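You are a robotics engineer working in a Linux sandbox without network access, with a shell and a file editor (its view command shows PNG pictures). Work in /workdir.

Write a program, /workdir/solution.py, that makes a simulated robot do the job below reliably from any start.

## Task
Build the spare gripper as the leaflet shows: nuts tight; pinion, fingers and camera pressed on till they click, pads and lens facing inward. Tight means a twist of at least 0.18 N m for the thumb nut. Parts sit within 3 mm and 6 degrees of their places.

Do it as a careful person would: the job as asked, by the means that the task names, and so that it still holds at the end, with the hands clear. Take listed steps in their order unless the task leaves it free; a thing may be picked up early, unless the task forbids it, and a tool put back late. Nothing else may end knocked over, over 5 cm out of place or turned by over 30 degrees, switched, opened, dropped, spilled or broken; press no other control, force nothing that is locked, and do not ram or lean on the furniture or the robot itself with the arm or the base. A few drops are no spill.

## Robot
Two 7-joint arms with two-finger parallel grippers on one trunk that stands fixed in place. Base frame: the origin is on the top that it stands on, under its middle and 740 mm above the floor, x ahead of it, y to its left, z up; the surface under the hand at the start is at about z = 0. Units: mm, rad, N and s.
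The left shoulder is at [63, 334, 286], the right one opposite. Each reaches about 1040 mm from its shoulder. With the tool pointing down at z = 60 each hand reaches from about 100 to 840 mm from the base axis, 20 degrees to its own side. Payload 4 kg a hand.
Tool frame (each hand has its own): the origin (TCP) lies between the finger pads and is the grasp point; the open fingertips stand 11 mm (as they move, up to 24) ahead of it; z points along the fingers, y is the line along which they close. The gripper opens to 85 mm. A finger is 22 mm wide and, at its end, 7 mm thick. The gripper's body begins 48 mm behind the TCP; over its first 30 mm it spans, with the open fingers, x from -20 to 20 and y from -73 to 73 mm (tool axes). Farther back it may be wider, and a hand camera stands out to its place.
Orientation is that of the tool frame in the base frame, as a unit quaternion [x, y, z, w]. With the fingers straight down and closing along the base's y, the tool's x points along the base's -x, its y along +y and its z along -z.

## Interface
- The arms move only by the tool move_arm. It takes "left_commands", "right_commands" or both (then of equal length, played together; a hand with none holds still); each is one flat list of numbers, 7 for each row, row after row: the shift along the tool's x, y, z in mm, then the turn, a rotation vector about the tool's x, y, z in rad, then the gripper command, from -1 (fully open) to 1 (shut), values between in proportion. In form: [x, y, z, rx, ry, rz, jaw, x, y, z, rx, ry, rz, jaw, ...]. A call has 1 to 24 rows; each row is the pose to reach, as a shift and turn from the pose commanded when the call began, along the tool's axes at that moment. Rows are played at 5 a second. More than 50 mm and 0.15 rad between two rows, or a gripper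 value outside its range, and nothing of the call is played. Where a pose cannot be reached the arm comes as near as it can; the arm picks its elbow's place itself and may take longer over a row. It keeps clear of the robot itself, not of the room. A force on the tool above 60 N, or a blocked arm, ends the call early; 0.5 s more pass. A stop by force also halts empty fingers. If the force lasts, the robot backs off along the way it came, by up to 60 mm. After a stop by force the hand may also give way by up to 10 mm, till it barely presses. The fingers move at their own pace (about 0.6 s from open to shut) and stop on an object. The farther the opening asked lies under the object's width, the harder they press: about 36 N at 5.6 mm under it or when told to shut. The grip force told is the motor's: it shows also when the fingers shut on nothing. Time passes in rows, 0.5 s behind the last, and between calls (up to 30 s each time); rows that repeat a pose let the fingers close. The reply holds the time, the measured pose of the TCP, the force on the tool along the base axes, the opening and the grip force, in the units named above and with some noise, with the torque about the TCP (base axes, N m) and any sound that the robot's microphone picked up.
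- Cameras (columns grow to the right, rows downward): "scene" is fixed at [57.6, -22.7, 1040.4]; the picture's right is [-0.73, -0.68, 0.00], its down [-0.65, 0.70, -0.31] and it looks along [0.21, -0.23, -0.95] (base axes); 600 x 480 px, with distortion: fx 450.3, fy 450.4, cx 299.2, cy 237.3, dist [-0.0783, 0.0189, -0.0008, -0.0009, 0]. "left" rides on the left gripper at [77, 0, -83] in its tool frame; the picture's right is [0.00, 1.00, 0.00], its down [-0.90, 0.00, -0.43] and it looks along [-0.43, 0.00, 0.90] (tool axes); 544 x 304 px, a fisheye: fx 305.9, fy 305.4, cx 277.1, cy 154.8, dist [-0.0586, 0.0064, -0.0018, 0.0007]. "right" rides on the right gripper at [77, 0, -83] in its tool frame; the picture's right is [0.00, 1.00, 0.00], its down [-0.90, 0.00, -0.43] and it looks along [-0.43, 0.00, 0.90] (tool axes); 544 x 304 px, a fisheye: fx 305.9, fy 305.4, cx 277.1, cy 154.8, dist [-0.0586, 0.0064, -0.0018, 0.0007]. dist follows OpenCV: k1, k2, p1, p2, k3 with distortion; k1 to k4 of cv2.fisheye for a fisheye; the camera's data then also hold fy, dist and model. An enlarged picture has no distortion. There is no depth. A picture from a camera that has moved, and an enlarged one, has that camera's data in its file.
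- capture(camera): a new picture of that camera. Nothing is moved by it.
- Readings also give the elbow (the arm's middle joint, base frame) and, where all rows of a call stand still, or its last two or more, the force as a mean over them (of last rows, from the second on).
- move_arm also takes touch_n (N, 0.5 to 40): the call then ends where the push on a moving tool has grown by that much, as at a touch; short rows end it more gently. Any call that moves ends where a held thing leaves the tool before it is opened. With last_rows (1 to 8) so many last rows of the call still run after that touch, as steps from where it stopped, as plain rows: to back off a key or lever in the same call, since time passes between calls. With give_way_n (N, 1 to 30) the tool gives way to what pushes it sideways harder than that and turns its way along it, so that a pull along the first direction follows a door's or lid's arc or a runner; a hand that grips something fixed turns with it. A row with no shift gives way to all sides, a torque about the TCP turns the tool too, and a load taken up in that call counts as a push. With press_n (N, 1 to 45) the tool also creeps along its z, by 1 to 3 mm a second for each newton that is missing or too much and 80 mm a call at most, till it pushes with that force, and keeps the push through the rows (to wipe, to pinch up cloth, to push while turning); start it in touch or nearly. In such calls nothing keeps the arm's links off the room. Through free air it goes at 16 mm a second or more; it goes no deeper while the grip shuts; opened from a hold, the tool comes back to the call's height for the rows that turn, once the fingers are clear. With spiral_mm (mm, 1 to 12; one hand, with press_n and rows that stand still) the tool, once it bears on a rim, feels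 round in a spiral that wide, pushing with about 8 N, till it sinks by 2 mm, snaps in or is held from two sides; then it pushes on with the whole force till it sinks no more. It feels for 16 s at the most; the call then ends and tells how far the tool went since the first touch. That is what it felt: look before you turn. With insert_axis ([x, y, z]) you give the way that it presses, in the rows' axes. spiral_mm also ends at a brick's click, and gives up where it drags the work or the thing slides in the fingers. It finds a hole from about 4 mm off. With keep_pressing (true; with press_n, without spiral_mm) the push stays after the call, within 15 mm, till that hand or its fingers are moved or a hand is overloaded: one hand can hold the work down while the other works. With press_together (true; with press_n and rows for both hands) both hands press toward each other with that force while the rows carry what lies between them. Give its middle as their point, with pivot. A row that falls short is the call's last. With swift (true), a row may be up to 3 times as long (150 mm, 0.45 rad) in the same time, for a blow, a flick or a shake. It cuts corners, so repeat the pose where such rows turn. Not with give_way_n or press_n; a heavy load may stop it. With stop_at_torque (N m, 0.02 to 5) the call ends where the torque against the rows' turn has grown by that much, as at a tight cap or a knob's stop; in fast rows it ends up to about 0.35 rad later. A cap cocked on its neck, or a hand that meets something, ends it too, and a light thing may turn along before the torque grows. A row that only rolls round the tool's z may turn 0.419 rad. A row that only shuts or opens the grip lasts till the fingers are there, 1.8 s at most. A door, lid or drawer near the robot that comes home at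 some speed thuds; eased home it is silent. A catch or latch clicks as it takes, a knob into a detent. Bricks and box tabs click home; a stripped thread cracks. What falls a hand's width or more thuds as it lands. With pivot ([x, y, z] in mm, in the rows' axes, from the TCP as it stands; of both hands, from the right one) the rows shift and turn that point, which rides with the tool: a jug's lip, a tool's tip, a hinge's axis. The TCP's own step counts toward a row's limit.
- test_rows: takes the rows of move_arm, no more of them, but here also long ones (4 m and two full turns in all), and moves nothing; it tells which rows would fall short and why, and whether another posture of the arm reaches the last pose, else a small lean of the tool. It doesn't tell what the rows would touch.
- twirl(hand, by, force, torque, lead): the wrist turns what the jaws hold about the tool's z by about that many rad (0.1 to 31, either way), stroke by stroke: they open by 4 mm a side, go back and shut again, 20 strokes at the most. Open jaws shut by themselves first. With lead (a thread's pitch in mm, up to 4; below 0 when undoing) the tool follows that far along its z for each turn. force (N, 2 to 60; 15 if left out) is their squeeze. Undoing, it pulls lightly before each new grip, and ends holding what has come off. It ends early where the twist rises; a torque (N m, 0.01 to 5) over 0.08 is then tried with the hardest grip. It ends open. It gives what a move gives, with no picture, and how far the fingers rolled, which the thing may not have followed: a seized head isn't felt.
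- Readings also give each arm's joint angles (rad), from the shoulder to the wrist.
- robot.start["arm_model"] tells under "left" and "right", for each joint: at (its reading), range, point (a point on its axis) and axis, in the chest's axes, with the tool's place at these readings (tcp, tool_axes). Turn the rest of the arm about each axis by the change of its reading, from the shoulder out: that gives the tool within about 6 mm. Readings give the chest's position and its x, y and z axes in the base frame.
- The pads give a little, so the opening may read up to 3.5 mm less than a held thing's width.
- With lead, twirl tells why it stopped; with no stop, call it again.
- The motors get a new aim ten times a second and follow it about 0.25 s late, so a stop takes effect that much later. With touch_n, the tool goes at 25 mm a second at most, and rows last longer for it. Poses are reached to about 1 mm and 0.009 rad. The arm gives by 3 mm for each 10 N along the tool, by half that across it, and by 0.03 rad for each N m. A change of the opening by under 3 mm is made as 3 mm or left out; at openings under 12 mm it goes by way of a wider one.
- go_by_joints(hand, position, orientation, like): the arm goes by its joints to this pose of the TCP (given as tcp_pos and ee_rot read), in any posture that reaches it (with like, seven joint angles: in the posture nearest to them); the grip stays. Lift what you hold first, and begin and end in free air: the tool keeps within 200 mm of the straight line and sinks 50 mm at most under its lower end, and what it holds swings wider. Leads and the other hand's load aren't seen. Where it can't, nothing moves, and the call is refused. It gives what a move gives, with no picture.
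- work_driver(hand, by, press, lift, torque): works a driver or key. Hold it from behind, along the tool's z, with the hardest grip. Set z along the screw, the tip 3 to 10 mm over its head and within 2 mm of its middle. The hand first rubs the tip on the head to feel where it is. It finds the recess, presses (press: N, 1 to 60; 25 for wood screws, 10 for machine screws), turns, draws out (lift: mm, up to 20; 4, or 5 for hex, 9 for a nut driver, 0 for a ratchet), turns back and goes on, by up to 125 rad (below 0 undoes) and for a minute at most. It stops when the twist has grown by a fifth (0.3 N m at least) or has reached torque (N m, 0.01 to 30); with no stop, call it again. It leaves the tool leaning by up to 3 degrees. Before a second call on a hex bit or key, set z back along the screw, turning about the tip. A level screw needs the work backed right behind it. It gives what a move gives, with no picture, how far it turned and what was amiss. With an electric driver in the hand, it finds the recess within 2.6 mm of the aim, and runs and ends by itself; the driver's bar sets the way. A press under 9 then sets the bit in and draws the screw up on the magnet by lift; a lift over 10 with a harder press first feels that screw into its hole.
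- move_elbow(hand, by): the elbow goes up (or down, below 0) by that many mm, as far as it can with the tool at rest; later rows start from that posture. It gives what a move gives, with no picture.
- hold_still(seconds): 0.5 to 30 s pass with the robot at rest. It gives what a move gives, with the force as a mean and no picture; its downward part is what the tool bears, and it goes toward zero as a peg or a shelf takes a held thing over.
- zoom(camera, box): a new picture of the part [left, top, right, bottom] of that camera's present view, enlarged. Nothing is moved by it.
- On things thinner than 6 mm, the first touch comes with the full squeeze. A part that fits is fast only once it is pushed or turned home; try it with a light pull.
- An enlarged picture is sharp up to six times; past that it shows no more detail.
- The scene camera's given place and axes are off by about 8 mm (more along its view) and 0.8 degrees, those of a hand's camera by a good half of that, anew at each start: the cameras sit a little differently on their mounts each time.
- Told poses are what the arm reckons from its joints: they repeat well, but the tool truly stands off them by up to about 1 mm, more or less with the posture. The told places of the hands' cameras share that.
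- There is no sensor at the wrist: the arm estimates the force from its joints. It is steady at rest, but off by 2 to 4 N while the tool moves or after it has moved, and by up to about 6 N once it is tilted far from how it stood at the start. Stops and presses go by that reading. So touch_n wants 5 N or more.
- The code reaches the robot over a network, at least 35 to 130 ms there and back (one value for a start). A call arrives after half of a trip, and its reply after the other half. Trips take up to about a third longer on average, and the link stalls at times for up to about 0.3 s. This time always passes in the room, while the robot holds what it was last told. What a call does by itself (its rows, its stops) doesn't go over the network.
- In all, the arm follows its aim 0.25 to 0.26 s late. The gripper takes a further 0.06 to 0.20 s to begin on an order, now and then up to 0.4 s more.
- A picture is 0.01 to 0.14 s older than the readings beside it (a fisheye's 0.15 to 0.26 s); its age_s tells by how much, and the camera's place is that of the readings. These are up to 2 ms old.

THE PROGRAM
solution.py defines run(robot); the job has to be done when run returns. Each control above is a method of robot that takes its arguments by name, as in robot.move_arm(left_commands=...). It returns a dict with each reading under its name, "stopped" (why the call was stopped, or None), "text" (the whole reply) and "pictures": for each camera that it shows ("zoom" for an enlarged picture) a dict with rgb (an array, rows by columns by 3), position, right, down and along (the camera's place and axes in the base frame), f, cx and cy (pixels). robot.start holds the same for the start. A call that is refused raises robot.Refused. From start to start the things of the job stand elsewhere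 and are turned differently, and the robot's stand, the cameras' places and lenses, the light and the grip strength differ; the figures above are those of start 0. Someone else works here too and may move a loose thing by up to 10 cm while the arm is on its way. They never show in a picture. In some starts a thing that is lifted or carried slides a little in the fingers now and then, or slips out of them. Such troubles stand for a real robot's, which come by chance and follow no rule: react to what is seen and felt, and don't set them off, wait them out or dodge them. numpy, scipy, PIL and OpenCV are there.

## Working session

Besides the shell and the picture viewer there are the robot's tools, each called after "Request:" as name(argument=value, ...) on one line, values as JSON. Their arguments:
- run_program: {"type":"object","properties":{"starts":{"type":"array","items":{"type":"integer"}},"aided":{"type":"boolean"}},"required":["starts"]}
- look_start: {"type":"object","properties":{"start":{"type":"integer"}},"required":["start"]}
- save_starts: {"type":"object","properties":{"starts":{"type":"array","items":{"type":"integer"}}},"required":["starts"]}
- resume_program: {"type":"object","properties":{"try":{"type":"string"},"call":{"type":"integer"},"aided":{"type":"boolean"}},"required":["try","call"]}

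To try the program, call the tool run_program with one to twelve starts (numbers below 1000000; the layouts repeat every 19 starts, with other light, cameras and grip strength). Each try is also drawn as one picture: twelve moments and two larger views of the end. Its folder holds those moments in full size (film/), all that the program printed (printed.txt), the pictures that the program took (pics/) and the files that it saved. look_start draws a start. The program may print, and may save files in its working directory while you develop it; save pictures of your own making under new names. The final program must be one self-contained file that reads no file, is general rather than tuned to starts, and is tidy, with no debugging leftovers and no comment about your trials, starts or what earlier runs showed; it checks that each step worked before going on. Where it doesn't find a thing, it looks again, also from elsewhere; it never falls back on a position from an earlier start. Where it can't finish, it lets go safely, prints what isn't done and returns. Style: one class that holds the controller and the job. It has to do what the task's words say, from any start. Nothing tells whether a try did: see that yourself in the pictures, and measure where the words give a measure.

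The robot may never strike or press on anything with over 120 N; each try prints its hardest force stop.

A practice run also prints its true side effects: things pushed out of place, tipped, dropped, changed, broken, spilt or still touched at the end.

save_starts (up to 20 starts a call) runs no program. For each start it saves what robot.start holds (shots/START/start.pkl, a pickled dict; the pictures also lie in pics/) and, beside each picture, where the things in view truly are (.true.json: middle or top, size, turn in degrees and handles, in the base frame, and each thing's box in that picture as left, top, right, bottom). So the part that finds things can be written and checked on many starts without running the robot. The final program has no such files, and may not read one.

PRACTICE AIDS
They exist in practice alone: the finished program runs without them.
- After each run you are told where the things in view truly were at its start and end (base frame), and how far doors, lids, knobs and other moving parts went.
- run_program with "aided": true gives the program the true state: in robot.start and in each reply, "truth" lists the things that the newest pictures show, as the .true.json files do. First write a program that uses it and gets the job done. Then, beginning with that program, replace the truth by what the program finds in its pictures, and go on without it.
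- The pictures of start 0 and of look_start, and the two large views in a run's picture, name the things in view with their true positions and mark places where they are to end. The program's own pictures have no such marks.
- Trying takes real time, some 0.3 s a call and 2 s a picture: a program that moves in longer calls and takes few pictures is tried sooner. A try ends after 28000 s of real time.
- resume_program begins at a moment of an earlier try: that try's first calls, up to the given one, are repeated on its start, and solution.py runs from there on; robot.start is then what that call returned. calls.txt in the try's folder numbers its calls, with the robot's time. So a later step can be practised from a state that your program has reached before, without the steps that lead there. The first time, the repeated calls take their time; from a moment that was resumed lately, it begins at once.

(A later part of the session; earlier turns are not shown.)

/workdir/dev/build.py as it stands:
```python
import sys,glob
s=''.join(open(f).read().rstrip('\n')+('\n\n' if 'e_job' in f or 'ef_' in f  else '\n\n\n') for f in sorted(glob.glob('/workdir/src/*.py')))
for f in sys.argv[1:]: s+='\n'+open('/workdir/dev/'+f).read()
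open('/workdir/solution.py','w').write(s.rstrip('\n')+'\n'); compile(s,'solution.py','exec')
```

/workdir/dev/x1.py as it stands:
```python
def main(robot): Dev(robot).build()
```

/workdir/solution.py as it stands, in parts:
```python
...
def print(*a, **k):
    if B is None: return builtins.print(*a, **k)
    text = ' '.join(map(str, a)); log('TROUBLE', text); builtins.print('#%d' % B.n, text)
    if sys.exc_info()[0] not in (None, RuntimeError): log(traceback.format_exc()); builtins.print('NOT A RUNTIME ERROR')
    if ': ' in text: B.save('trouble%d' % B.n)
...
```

```bash
cd /workdir; python dev/build.py; awk 'length>120{print FILENAME": "FNR}' solution.py; grep -n 'open(\|truth\|pickle\|import ' solution.py; python - <<'E'
import ast,re
s=open('/workdir/solution.py').read(); t=ast.parse(s)
names=[n.name for n in ast.walk(t) if isinstance(n,(ast.FunctionDef,ast.ClassDef))]
names+=[x.id for n in t.body if isinstance(n,ast.Assign) for tg in n.targets for x in ast.walk(tg) if isinstance(x,ast.Name)]
print('unused',[n for n in names if len(re.findall(r'\b%s\b'%n,s))<2])
print([n.name for n in t.body if isinstance(n,ast.ClassDef)])
E
cp solution.py dev/clean_046.py; rm -rf dev/src_046; cp -r src dev/src_046; md5sum solution.py
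```

```text
2:import itertools
3:import re
4:from functools import lru_cache
5:from types import SimpleNamespace as Record
7:import cv2
8:import numpy as np
9:from numpy.linalg import inv as inverse
10:from scipy import ndimage
11:from scipy.spatial import ConvexHull, cKDTree
12:from scipy.spatial.transform import Rotation
unused ['run', '__init__']
['GripperBuilder']
ea83fd033d0f331beeef3cc0e406875d  solution.py
```

Request:
run_program(starts=[166,167,168,169,170,171,172,173,174,175,176,177])

```text
start 166: the program ran to its end; ended at 1697 s after 933 calls; force stops 0; side effects: none; picture: runs/046_start166/film.png
truly, at the start (base frame, mm): servo motor middle [466.0, -159.0, 23.0], turned -30.0 degrees; toothed rack middle [452.0, 55.0, 16.0], turned -4.0 degrees; toothed rack middle [443.0, 207.0, 16.0], turned -65.0 degrees; slotted cover middle [313.0, -260.0, 21.0], turned -90.0 degrees; camera bracket middle [257.0, -310.0, 47.0], turned -90.0 degrees; thumb nut middle [401.0, -43.0, 8.0], turned 89.0 degrees; gripper finger middle [200.0, -392.0, 10.0], turned -164.0 degrees; thumb nut middle [57.0, 123.0, 8.0], turned 83.0 degrees; gripper finger middle [147.0, -149.0, 15.0], turned 14.0 degrees; brass pinion middle [77.0, -70.0, 5.0], turned -143.0 degrees; wrist camera middle [226.0, -250.0, 21.0], turned 56.0 degrees; gripper leaflet middle [617.0, -129.0, 133.0], turned -90.0 degrees; gripper housing middle [249.0, -70.0, 47.0], turned -90.0 degrees
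truly, at the end (base frame, mm): servo motor middle [237.0, -70.0, 47.0], turned -90.0 degrees; toothed rack middle [229.0, -69.0, 78.0], turned -90.0 degrees; slotted cover middle [238.0, -70.0, 75.0], turned -90.0 degrees; camera bracket middle [297.0, -70.0, 59.0], turned -90.0 degrees; thumb nut middle [237.0, 4.0, 85.0], turned 57.0 degrees; gripper finger middle [237.0, -104.0, 112.0], turned 90.0 degrees; thumb nut middle [237.0, -144.0, 85.0], turned 59.0 degrees; gripper finger middle [238.0, -36.0, 112.0], turned -90.0 degrees; wrist camera middle [295.0, -70.0, 101.0], turned -90.0 degrees; small peg board middle [262.0, 291.0, 79.0], turned 180.0 degrees; stand foot middle [246.0, 550.0, 21.0], turned -90.0 degrees; hexagon plug middle [211.0, 398.0, 18.0], turned -90.0 degrees; hexagon plug middle [301.0, 398.0, 18.0], turned -90.0 degrees; hexagon plug middle [211.0, 338.0, 18.0], turned -90.0 degrees; hexagon plug middle [301.0, 338.0, 18.0], turned -90.0 degrees
first finger: the left arm did not come to its posture (stopped: stopped (left hand): the held thing left the tool; the commanded pose is now the measured one)
second finger: go_by_joints was refused: it found no way there; nothing moved
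second finger: the left arm did not come to its posture (stopped: stopped (left hand): the held thing left the tool; the commanded pose is now the measured one)
second finger: the right arm did not come to its posture (stopped: stopped (right hand): the held thing left the tool; the commanded pose is now the measured one)
The gripper is built.

start 167: the program ran to its end; ended at 1414 s after 807 calls; force stops 0; side effects: none; picture: runs/046_start167/film.png
truly, at the start (base frame, mm): servo motor middle [70.0, 196.0, 29.0], turned -50.0 degrees; toothed rack middle [168.0, 185.0, 20.0], turned -128.0 degrees; toothed rack middle [160.0, -202.0, 20.0], turned 74.0 degrees; slotted cover middle [417.0, -178.0, 21.0], turned -46.0 degrees; camera bracket middle [401.0, -250.0, 47.0], turned -45.0 degrees; thumb nut middle [120.0, 56.0, 14.0], turned -141.0 degrees; gripper finger middle [272.0, 81.0, 13.0], turned 166.0 degrees; thumb nut middle [56.0, 93.0, 14.0], turned 142.0 degrees; gripper finger middle [196.0, 71.0, 16.0], turned -168.0 degrees; brass pinion middle [12.0, 125.0, 8.0], turned -118.0 degrees; wrist camera middle [494.0, -304.0, 15.0], turned -36.0 degrees; gripper leaflet middle [544.0, 127.0, 133.0], turned -37.0 degrees; gripper housing middle [226.0, -85.0, 47.0], turned -45.0 degrees
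truly, at the end (base frame, mm): servo motor middle [217.0, -94.0, 47.0], turned -45.0 degrees; toothed rack middle [224.0, -89.0, 78.0], turned 135.0 degrees; toothed rack middle [210.0, -98.0, 78.0], turned -45.0 degrees; slotted cover middle [218.0, -94.0, 75.0], turned -45.0 degrees; camera bracket middle [259.0, -52.0, 59.0], turned -45.0 degrees; thumb nut middle [269.0, -147.0, 85.0], turned -172.0 degrees; gripper finger middle [242.0, -118.0, 112.0], turned 135.0 degrees; thumb nut middle [165.0, -42.0, 85.0], turned 103.0 degrees; gripper finger middle [192.0, -69.0, 112.0], turned -45.0 degrees; brass pinion middle [217.0, -94.0, 67.0], turned -103.0 degrees; wrist camera middle [257.0, -53.0, 101.0], turned -45.0 degrees; stand leaflet middle [100.0, 665.0, 133.0], turned -45.0 degrees
The gripper is built.

start 168: the program ran to its end; ended at 1331 s after 770 calls; force stops 0; side effects: none; picture: runs/046_start168/film.png
truly, at the start (base frame, mm): servo motor middle [440.0, -65.0, 23.0], turned 64.0 degrees; toothed rack middle [254.0, 111.0, 22.0], turned 64.0 degrees; toothed rack middle [438.0, 151.0, 16.0], turned -132.0 degrees; slotted cover middle [337.0, -260.0, 21.0], turned -90.0 degrees; camera bracket middle [257.0, -310.0, 47.0], turned -90.0 degrees; thumb nut middle [122.0, 13.0, 8.0], turned -18.0 degrees; gripper finger middle [132.0, -129.0, 14.0], turned -63.0 degrees; thumb nut middle [408.0, 274.0, 8.0], turned -81.0 degrees; gripper finger middle [211.0, -257.0, 16.0], turned 70.0 degrees; brass pinion middle [472.0, 49.0, 5.0], turned -170.0 degrees; wrist camera middle [173.0, -434.0, 15.0], turned -165.0 degrees; gripper leaflet middle [625.0, -18.0, 133.0], turned -89.0 degrees; gripper housing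 middle [249.0, -70.0, 47.0], turned -90.0 degrees
truly, at the end (base frame, mm): servo motor middle [237.0, -69.0, 47.0], turned 90.0 degrees; toothed rack middle [229.0, -69.0, 78.0], turned -90.0 degrees; toothed rack middle [245.0, -71.0, 78.0], turned 90.0 degrees; slotted cover middle [238.0, -69.0, 75.0], turned -90.0 degrees; camera bracket middle [297.0, -70.0, 59.0], turned -90.0 degrees; thumb nut middle [237.0, -144.0, 85.0], turned -63.0 degrees; gripper finger middle [237.0, -104.0, 112.0], turned 90.0 degrees; thumb nut middle [237.0, 4.0, 85.0], turned -123.0 degrees; gripper finger middle [237.0, -36.0, 112.0], turned -90.0 degrees; wrist camera middle [295.0, -70.0, 101.0], turned -91.0 degrees; small peg board middle [262.0, 291.0, 79.0], turned 180.0 degrees; stand foot middle [246.0, 550.0, 21.0], turned -90.0 degrees; hexagon plug middle [211.0, 398.0, 18.0], turned -90.0 degrees; hexagon plug middle [301.0, 398.0, 18.0], turned -90.0 degrees; hexagon plug middle [211.0, 338.0, 18.0], turned -90.0 degrees; hexagon plug middle [301.0, 338.0, 18.0], turned -90.0 degrees
second rack: the jaws did not close on the rack as planned
The gripper is built.

start 169: the program ran to its end; ended at 1533 s after 898 calls; force stops 0; side effects: none; picture: runs/046_start169/film.png
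truly, at the start (base frame, mm): servo motor middle [254.0, 83.0, 23.0], turned 162.0 degrees; toothed rack middle [154.0, 119.0, 19.0], turned -12.0 degrees; toothed rack middle [66.0, 179.0, 22.0], turned 13.0 degrees; slotted cover middle [351.0, -176.0, 21.0], turned -49.0 degrees; camera bracket middle [330.0, -250.0, 47.0], turned -45.0 degrees; thumb nut middle [88.0, 79.0, 14.0], turned 133.0 degrees; gripper finger middle [422.0, -60.0, 10.0], turned -173.0 degrees; thumb nut middle [-125.0, -22.0, 8.0], turned 145.0 degrees; gripper finger middle [203.0, 2.0, 16.0], turned -152.0 degrees; brass pinion middle [-51.0, 136.0, 7.0], turned -68.0 degrees; wrist camera middle [198.0, -252.0, 21.0], turned -86.0 degrees; gripper leaflet middle [519.0, 134.0, 133.0], turned -41.0 degrees
truly, at the end (base frame, mm): servo motor middle [146.0, -93.0, 47.0], turned 135.0 degrees; toothed rack middle [141.0, -100.0, 78.0], turned -45.0 degrees; slotted cover middle [147.0, -94.0, 75.0], turned -45.0 degrees; camera bracket middle [189.0, -52.0, 59.0], turned -45.0 degrees; thumb nut middle [94.0, -42.0, 85.0], turned 57.0 degrees; gripper finger middle [171.0, -118.0, 112.0], turned 135.0 degrees; thumb nut middle [199.0, -146.0, 85.0], turned 103.0 degrees; gripper finger middle [123.0, -70.0, 112.0], turned -45.0 degrees; wrist camera middle [187.0, -53.0, 101.0], turned -45.0 degrees; stand foot middle [-286.0, 351.0, 21.0], turned -45.0 degrees; stand leaflet middle [29.0, 665.0, 133.0], turned -45.0 degrees
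second finger: the finger is not where it was
The gripper is built.

start 170: the program ran to its end; ended at 1375 s after 775 calls; force stops 0; side effects: none; picture: runs/046_start170/film.png
truly, at the start (base frame, mm): servo motor middle [62.0, -83.0, 27.0], turned 169.0 degrees; toothed rack middle [110.0, 167.0, 22.0], turned 145.0 degrees; toothed rack middle [251.0, 167.0, 16.0], turned -9.0 degrees; slotted cover middle [422.0, -158.0, 21.0], turned -45.0 degrees; camera bracket middle [401.0, -250.0, 47.0], turned -45.0 degrees; thumb nut middle [303.0, 94.0, 8.0], turned -115.0 degrees; gripper finger middle [305.0, -1.0, 16.0], turned 110.0 degrees; thumb nut middle [74.0, 75.0, 14.0], turned -174.0 degrees; gripper finger middle [159.0, 53.0, 16.0], turned -22.0 degrees; brass pinion middle [158.0, -159.0, 10.0], turned -121.0 degrees; wrist camera middle [183.0, -302.0, 15.0], turned 152.0 degrees; gripper leaflet middle [428.0, 273.0, 133.0], turned -53.0 degrees; gripper housing middle [226.0, -85.0, 47.0], turned -45.0 degrees
truly, at the end (base frame, mm): servo motor middle [217.0, -94.0, 47.0], turned 135.0 degrees; toothed rack middle [224.0, -88.0, 78.0], turned 135.0 degrees; toothed rack middle [211.0, -99.0, 78.0], turned -45.0 degrees; slotted cover middle [218.0, -94.0, 75.0], turned -45.0 degrees; camera bracket middle [260.0, -52.0, 59.0], turned -45.0 degrees; thumb nut middle [165.0, -42.0, 85.0], turned -131.0 degrees; gripper finger middle [242.0, -118.0, 112.0], turned 135.0 degrees; thumb nut middle [269.0, -146.0, 85.0], turned 142.0 degrees; gripper finger middle [193.0, -70.0, 112.0], turned -46.0 degrees; wrist camera middle [258.0, -53.0, 101.0], turned -45.0 degrees; stand leaflet middle [99.0, 665.0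, 133.0], turned -45.0 degrees
The gripper is built.

start 171: the program ran to its end; ended at 1376 s after 766 calls; force stops 0; side effects: none; picture: runs/046_start171/film.png
truly, at the start (base frame, mm): servo motor middle [138.0, -155.0, 26.0], turned -90.0 degrees; toothed rack middle [440.0, -404.0, 16.0], turned -98.0 degrees; toothed rack middle [387.0, -90.0, 20.0], turned 56.0 degrees; slotted cover middle [337.0, -360.0, 21.0], turned -90.0 degrees; camera bracket middle [257.0, -410.0, 47.0], turned -90.0 degrees; thumb nut middle [101.0, 81.0, 8.0], turned -44.0 degrees; gripper finger middle [191.0, -482.0, 13.0], turned -150.0 degrees; thumb nut middle [69.0, -137.0, 8.0], turned -160.0 degrees; gripper finger middle [265.0, -324.0, 16.0], turned 143.0 degrees; brass pinion middle [378.0, 61.0, 9.0], turned 134.0 degrees; wrist camera middle [424.0, -261.0, 15.0], turned -161.0 degrees; gripper leaflet middle [586.0, -92.0, 133.0], turned -97.0 degrees; small peg board middle [262.0, 191.0, 79.0], turned 180.0 degrees; gripper housing middle [249.0, -170.0, 47.0], turned -90.0 degrees
truly, at the end (base frame, mm): servo motor middle [237.0, -170.0, 47.0], turned -90.0 degrees; toothed rack middle [245.0, -171.0, 78.0], turned 90.0 degrees; slotted cover middle [237.0, -170.0, 75.0], turned -90.0 degrees; camera bracket middle [297.0, -170.0, 59.0], turned -90.0 degrees; thumb nut middle [237.0, -96.0, 85.0], turned -58.0 degrees; gripper finger middle [237.0, -205.0, 112.0], turned 90.0 degrees; thumb nut middle [237.0, -244.0, 85.0], turned -177.0 degrees; gripper finger middle [236.0, -136.0, 112.0], turned -91.0 degrees; wrist camera middle [294.0, -170.0, 101.0], turned -90.0 degrees; stand foot middle [246.0, 450.0, 21.0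], turned -90.0 degrees; small peg board middle [262.0, 191.0, 79.0], turned 180.0 degrees; hexagon plug middle [301.0, 298.0, 18.0], turned -90.0 degrees; hexagon plug middle [301.0, 238.0, 18.0], turned -90.0 degrees; hexagon plug middle [211.0, 298.0, 18.0], turned -90.0 degrees
The gripper is built.

start 172: the program ran to its end; ended at 1416 s after 812 calls; force stops 0; side effects: none; picture: runs/046_start172/film.png
truly, at the start (base frame, mm): servo motor middle [459.0, 106.0, 23.0], turned 30.0 degrees; toothed rack middle [406.0, -91.0, 20.0], turned -168.0 degrees; toothed rack middle [153.0, 181.0, 22.0], turned 135.0 degrees; slotted cover middle [337.0, -260.0, 21.0], turned -90.0 degrees; camera bracket middle [257.0, -310.0, 47.0], turned -90.0 degrees; thumb nut middle [418.0, 213.0, 8.0], turned -100.0 degrees; gripper finger middle [127.0, -128.0, 10.0], turned 131.0 degrees; thumb nut middle [275.0, 229.0, 8.0], turned -124.0 degrees; gripper finger middle [470.0, -200.0, 10.0], turned -169.0 degrees; brass pinion middle [363.0, 92.0, 11.0], turned 161.0 degrees; wrist camera middle [261.0, -240.0, 21.0], turned -129.0 degrees; gripper leaflet middle [650.0, -180.0, 133.0], turned -98.0 degrees; gripper housing middle [249.0, -70.0, 47.0], turned -90.0 degrees; small peg board middle [262.0, 291.0, 79.0], turned 180.0 degrees
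truly, at the end (base frame, mm): servo motor middle [237.0, -70.0, 47.0], turned 90.0 degrees; toothed rack middle [228.0, -69.0, 78.0], turned -90.0 degrees; toothed rack middle [246.0, -70.0, 78.0], turned 90.0 degrees; slotted cover middle [237.0, -71.0, 75.0], turned -90.0 degrees; camera bracket middle [297.0, -70.0, 59.0], turned -90.0 degrees; thumb nut middle [237.0, -144.0, 85.0], turned -115.0 degrees; gripper finger middle [237.0, -104.0, 112.0], turned 90.0 degrees; thumb nut middle [237.0, 4.0, 85.0], turned -148.0 degrees; gripper finger middle [237.0, -36.0, 112.0], turned -90.0 degrees; wrist camera middle [294.0, -70.0, 101.0], turned -90.0 degrees; small peg board middle [262.0, 291.0, 79.0], turned 180.0 degrees; stand foot middle [246.0, 550.0, 21.0], turned -90.0 degrees; hexagon plug middle [211.0, 398.0, 18.0], turned -90.0 degrees; hexagon plug middle [301.0, 398.0, 18.0], turned -90.0 degrees; hexagon plug middle [211.0, 338.0, 18.0], turned -90.0 degrees; hexagon plug middle [301.0, 338.0, 18.0], turned -90.0 degrees
motor: the motor did not come up with the hand
first finger: the left arm did not come to its posture (stopped: stopped (left hand): the held thing left the tool; the commanded pose is now the measured one)
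The gripper is built.

start 173: the program ran to its end; ended at 1662 s after 887 calls; force stops 0; side effects: none; picture: runs/046_start173/film.png
truly, at the start (base frame, mm): servo motor middle [100.0, -232.0, 23.0], turned 147.0 degrees; toothed rack middle [316.0, 107.0, 16.0], turned 91.0 degrees; toothed rack middle [218.0, 175.0, 16.0], turned -96.0 degrees; slotted cover middle [422.0, -158.0, 21.0], turned -45.0 degrees; camera bracket middle [401.0, -250.0, 47.0], turned -45.0 degrees; thumb nut middle [150.0, -182.0, 8.0], turned 61.0 degrees; gripper finger middle [322.0, -284.0, 16.0], turned -3.0 degrees; thumb nut middle [10.0, 146.0, 8.0], turned -11.0 degrees; gripper finger middle [465.0, -85.0, 10.0], turned 176.0 degrees; brass pinion middle [289.0, 19.0, 11.0], turned -20.0 degrees; wrist camera middle [506.0, -276.0, 15.0], turned 175.0 degrees; gripper leaflet middle [474.0, 189.0, 133.0], turned -49.0 degrees; gripper housing middle [226.0, -85.0, 47.0], turned -45.0 degrees
truly, at the end (base frame, mm): servo motor middle [217.0, -94.0, 47.0], turned 135.0 degrees; toothed rack middle [222.0, -88.0, 78.0], turned 135.0 degrees; toothed rack middle [210.0, -99.0, 78.0], turned -45.0 degrees; slotted cover middle [216.0, -94.0, 75.0], turned -45.0 degrees; camera bracket middle [259.0, -52.0, 59.0], turned -45.0 degrees; thumb nut middle [269.0, -146.0, 85.0], turned 49.0 degrees; gripper finger middle [192.0, -69.0, 112.0], turned -46.0 degrees; thumb nut middle [165.0, -42.0, 85.0], turned -40.0 degrees; gripper finger middle [240.0, -117.0, 112.0], turned 135.0 degrees; wrist camera middle [257.0, -53.0, 101.0], turned -44.0 degrees; stand leaflet middle [99.0, 665.0, 133.0], turned -45.0 degrees
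first finger: the right arm did not come to its posture (stopped: stopped (right hand): the held thing left the tool; the commanded pose is now the measured one)
camera: the right arm did not come to its posture (stopped: stopped (right hand): the held thing left the tool; the commanded pose is now the measured one)
The gripper is built.

start 174: the program ran to its end; ended at 1716 s after 924 calls; force stops 0; side effects: none; picture: runs/046_start174/film.png
truly, at the start (base frame, mm): servo motor middle [403.0, -278.0, 23.0], turned 96.0 degrees; toothed rack middle [-26.0, -158.0, 16.0], turned -25.0 degrees; toothed rack middle [360.0, -471.0, 19.0], turned -27.0 degrees; slotted cover middle [287.0, -610.0, 21.0], turned -90.0 degrees; camera bracket middle [207.0, -660.0, 47.0], turned -90.0 degrees; thumb nut middle [-29.0, -322.0, 8.0], turned -178.0 degrees; gripper finger middle [282.0, -732.0, 10.0], turned -133.0 degrees; thumb nut middle [262.0, -240.0, 14.0], turned 172.0 degrees; gripper finger middle [306.0, -342.0, 16.0], turned -121.0 degrees; brass pinion middle [332.0, -402.0, 8.0], turned 150.0 degrees; wrist camera middle [433.0, -608.0, 15.0], turned 49.0 degrees; gripper housing middle [199.0, -420.0, 47.0], turned -90.0 degrees; small peg board middle [212.0, -59.0, 79.0], turned 180.0 degrees; gripper leaflet middle [564.0, -320.0, 133.0], turned -84.0 degrees; hexagon plug middle [251.0, -12.0, 18.0], turned -90.0 degrees; hexagon plug middle [251.0, 48.0, 18.0], turned -90.0 degrees
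truly, at the end (base frame, mm): servo motor middle [187.0, -419.0, 47.0], turned 90.0 degrees; toothed rack middle [195.0, -420.0, 78.0], turned 90.0 degrees; toothed rack middle [178.0, -419.0, 78.0], turned -90.0 degrees; slotted cover middle [187.0, -419.0, 75.0], turned -91.0 degrees; camera bracket middle [247.0, -420.0, 59.0], turned -90.0 degrees; thumb nut middle [187.0, -494.0, 85.0], turned 154.0 degrees; gripper finger middle [187.0, -454.0, 112.0], turned 90.0 degrees; thumb nut middle [187.0, -346.0, 85.0], turned 153.0 degrees; gripper finger middle [187.0, -385.0, 112.0], turned -90.0 degrees; wrist camera middle [245.0, -420.0, 101.0], turned -90.0 degrees; stand gusset middle [262.0, 465.0, 59.0], turned -90.0 degrees; stand upright middle [210.0, 354.0, 13.0], turned -90.0 degrees; stand upright middle [215.0, 413.0, 13.0], turned -90.0 degrees; stand foot middle [196.0, 200.0, 21.0], turned -90.0 degrees; stand gusset middle [152.0, 465.0, 59.0], turned -90.0 degrees
motor: the motor did not come up with the hand
first rack: the rack did not come up with the hand
The gripper is built.

start 175: the program ran to its end; ended at 1636 s after 883 calls; force stops 0; side effects: none; picture: runs/046_start175/film.png
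truly, at the start (base frame, mm): servo motor middle [405.0, 196.0, 15.0], turned 104.0 degrees; toothed rack middle [167.0, 113.0, 20.0], turned 28.0 degrees; toothed rack middle [457.0, -151.0, 16.0], turned 137.0 degrees; slotted cover middle [326.0, -270.0, 21.0], turned -91.0 degrees; camera bracket middle [257.0, -310.0, 47.0], turned -90.0 degrees; thumb nut middle [469.0, 84.0, 8.0], turned -121.0 degrees; gripper finger middle [359.0, -52.0, 16.0], turned -57.0 degrees; thumb nut middle [143.0, 223.0, 8.0], turned 28.0 degrees; gripper finger middle [162.0, 27.0, 16.0], turned 137.0 degrees; brass pinion middle [305.0, 211.0, 11.0], turned -178.0 degrees; wrist camera middle [99.0, -96.0, 15.0], turned -26.0 degrees; gripper leaflet middle [669.0, -88.0, 133.0], turned -92.0 degrees; gripper housing middle [249.0, -70.0, 47.0], turned -90.0 degrees; small peg board middle [262.0, 291.0, 79.0], turned 180.0 degrees
truly, at the end (base frame, mm): servo motor middle [237.0, -70.0, 47.0], turned 90.0 degrees; toothed rack middle [245.0, -69.0, 78.0], turned 90.0 degrees; toothed rack middle [228.0, -70.0, 78.0], turned -90.0 degrees; slotted cover middle [237.0, -70.0, 75.0], turned -90.0 degrees; camera bracket middle [297.0, -70.0, 59.0], turned -90.0 degrees; thumb nut middle [237.0, -144.0, 85.0], turned -169.0 degrees; gripper finger middle [237.0, -103.0, 112.0], turned 89.0 degrees; thumb nut middle [237.0, 4.0, 85.0], turned -117.0 degrees; gripper finger middle [236.0, -36.0, 112.0], turned -90.0 degrees; wrist camera middle [294.0, -70.0, 101.0], turned -90.0 degrees; small peg board middle [262.0, 291.0, 79.0], turned 180.0 degrees; stand foot middle [246.0, 550.0, 21.0], turned -90.0 degrees; hexagon plug middle [211.0, 398.0, 18.0], turned -90.0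 degrees; hexagon plug middle [301.0, 398.0, 18.0], turned -90.0 degrees; hexagon plug middle [211.0, 338.0, 18.0], turned -90.0 degrees; hexagon plug middle [301.0, 338.0, 18.0], turned -90.0 degrees
second rack: the rack is not where it was
first nut: the right arm did not come to its posture (stopped: stopped (right hand): the held thing left the tool; the commanded pose is now the measured one)
The gripper is built.

start 176: the program ran to its end; ended at 1482 s after 822 calls; force stops 0; side effects: none; picture: runs/046_start176/film.png
truly, at the start (base frame, mm): servo motor middle [225.0, -158.0, 29.0], turned -106.0 degrees; toothed rack middle [381.0, -181.0, 16.0], turned -80.0 degrees; toothed rack middle [359.0, -470.0, 17.0], turned -45.0 degrees; slotted cover middle [267.0, -669.0, 21.0], turned -98.0 degrees; camera bracket middle [207.0, -710.0, 47.0], turned -90.0 degrees; thumb nut middle [378.0, -322.0, 8.0], turned -86.0 degrees; gripper finger middle [-4.0, -667.0, 10.0], turned -7.0 degrees; thumb nut middle [22.0, -503.0, 8.0], turned -150.0 degrees; gripper finger middle [172.0, -303.0, 16.0], turned 154.0 degrees; brass pinion middle [59.0, -413.0, 5.0], turned -27.0 degrees; wrist camera middle [376.0, -590.0, 15.0], turned -91.0 degrees; small peg board middle [212.0, -109.0, 79.0], turned 180.0 degrees; hexagon plug middle [251.0, -62.0, 18.0], turned -90.0 degrees; stand leaflet middle [641.0, 150.0, 133.0], turned -90.0 degrees; hexagon plug middle [251.0, -2.0, 18.0], turned -90.0 degrees; gripper housing middle [199.0, -470.0, 47.0], turned -90.0 degrees
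truly, at the end (base frame, mm): servo motor middle [187.0, -470.0, 47.0], turned 90.0 degrees; toothed rack middle [179.0, -469.0, 78.0], turned -90.0 degrees; toothed rack middle [195.0, -470.0, 78.0], turned 90.0 degrees; slotted cover middle [187.0, -470.0, 75.0], turned -90.0 degrees; camera bracket middle [247.0, -470.0, 59.0], turned -90.0 degrees; thumb nut middle [187.0, -396.0, 85.0], turned -121.0 degrees; gripper finger middle [188.0, -436.0, 112.0], turned -90.0 degrees; thumb nut middle [187.0, -544.0, 85.0], turned 179.0 degrees; gripper finger middle [187.0, -504.0, 112.0], turned 90.0 degrees; brass pinion middle [187.0, -470.0, 67.0], turned -25.0 degrees; wrist camera middle [244.0, -470.0, 101.0], turned -89.0 degrees; stand gusset middle [262.0, 415.0, 59.0], turned -90.0 degrees; stand upright middle [215.0, 363.0, 13.0], turned -90.0 degrees; stand upright middle [210.0, 304.0, 13.0], turned -90.0 degrees
second finger: the right arm did not come to its posture (stopped: stopped (right hand): the held thing left the tool; the commanded pose is now the measured one)
The gripper is built.

start 177: the program ran to its end; ended at 1239 s after 721 calls; force stops 0; side effects: none; picture: runs/046_start177/film.png
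truly, at the start (base frame, mm): servo motor middle [98.0, -124.0, 27.0], turned -4.0 degrees; toothed rack middle [404.0, 22.0, 16.0], turned -5.0 degrees; toothed rack middle [25.0, -214.0, 16.0], turned 98.0 degrees; slotted cover middle [423.0, -176.0, 21.0], turned -45.0 degrees; camera bracket middle [401.0, -250.0, 47.0], turned -45.0 degrees; thumb nut middle [252.0, 126.0, 8.0], turned 52.0 degrees; gripper finger middle [379.0, -372.0, 14.0], turned 6.0 degrees; thumb nut middle [113.0, -3.0, 14.0], turned -54.0 degrees; gripper finger middle [304.0, 0.0, 16.0], turned 68.0 degrees; brass pinion middle [102.0, 136.0, 11.0], turned -158.0 degrees; wrist camera middle [256.0, -294.0, 15.0], turned -159.0 degrees; gripper leaflet middle [599.0, 92.0, 133.0], turned -34.0 degrees; gripper housing middle [226.0, -85.0, 47.0], turned -45.0 degrees
truly, at the end (base frame, mm): servo motor middle [218.0, -94.0, 47.0], turned -45.0 degrees; toothed rack middle [211.0, -100.0, 78.0], turned -45.0 degrees; slotted cover middle [217.0, -94.0, 75.0], turned -45.0 degrees; camera bracket middle [259.0, -52.0, 59.0], turned -45.0 degrees; thumb nut middle [165.0, -42.0, 85.0], turned 17.0 degrees; gripper finger middle [242.0, -118.0, 112.0], turned 135.0 degrees; thumb nut middle [269.0, -146.0, 85.0], turned -73.0 degrees; gripper finger middle [193.0, -70.0, 112.0], turned -45.0 degrees; wrist camera middle [258.0, -53.0, 101.0], turned -45.0 degrees; stand leaflet middle [100.0, 665.0, 133.0], turned -45.0 degrees
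The gripper is built.
```

View /workdir/runs/046_start166/film.png

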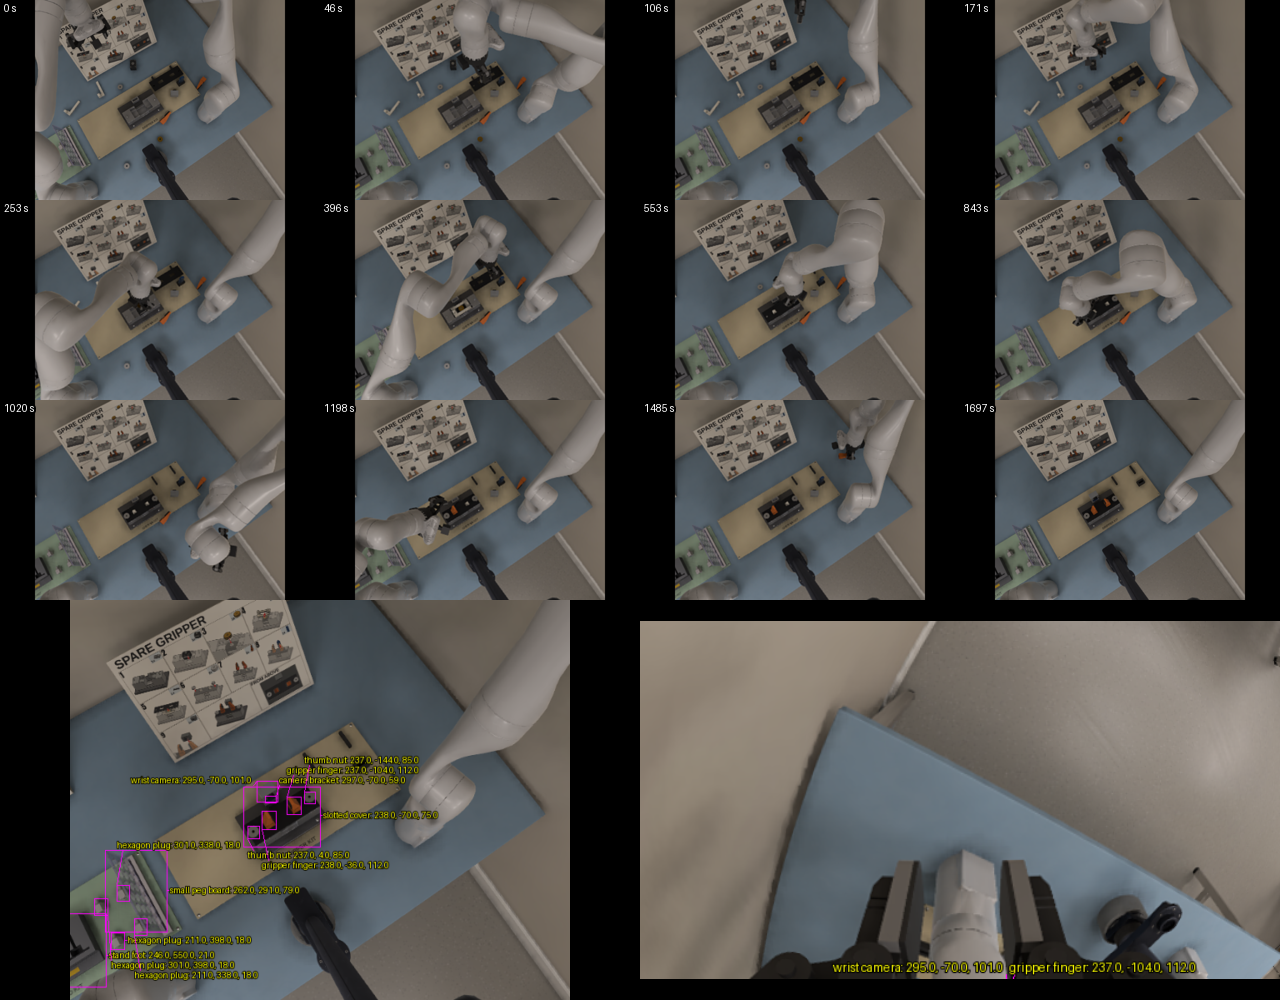

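```bash
cd /workdir; ls runs/046_start166 runs/046_start166/film; ls runs/046_start166/pics | wc -l; grep -n 'stop_at_torque' runs/046_start166/calls.txt | tail -5 | cut -c1-400; head -5 runs/046_start166/calls.txt | cut -c1-300
```

```text
runs/046_start166:
calls.txt
film
film.png
pics
printed.txt
solution.py

runs/046_start166/film:
00_0s.png
01_46s.png
02_106s.png
03_171s.png
04_253s.png
05_396s.png
06_553s.png
07_843s.png
08_1020s.png
09_1198s.png
10_1485s.png
11_1697s.png
350
1 1.1 s move_arm
2 2.2 s hold_still
3 2.2 s zoom
4 3.4 s move_arm
5 4.5 s hold_still
```

```bash
cd /workdir; python dev/build.py devrun.py x1.py
```

```text
(no output)
```

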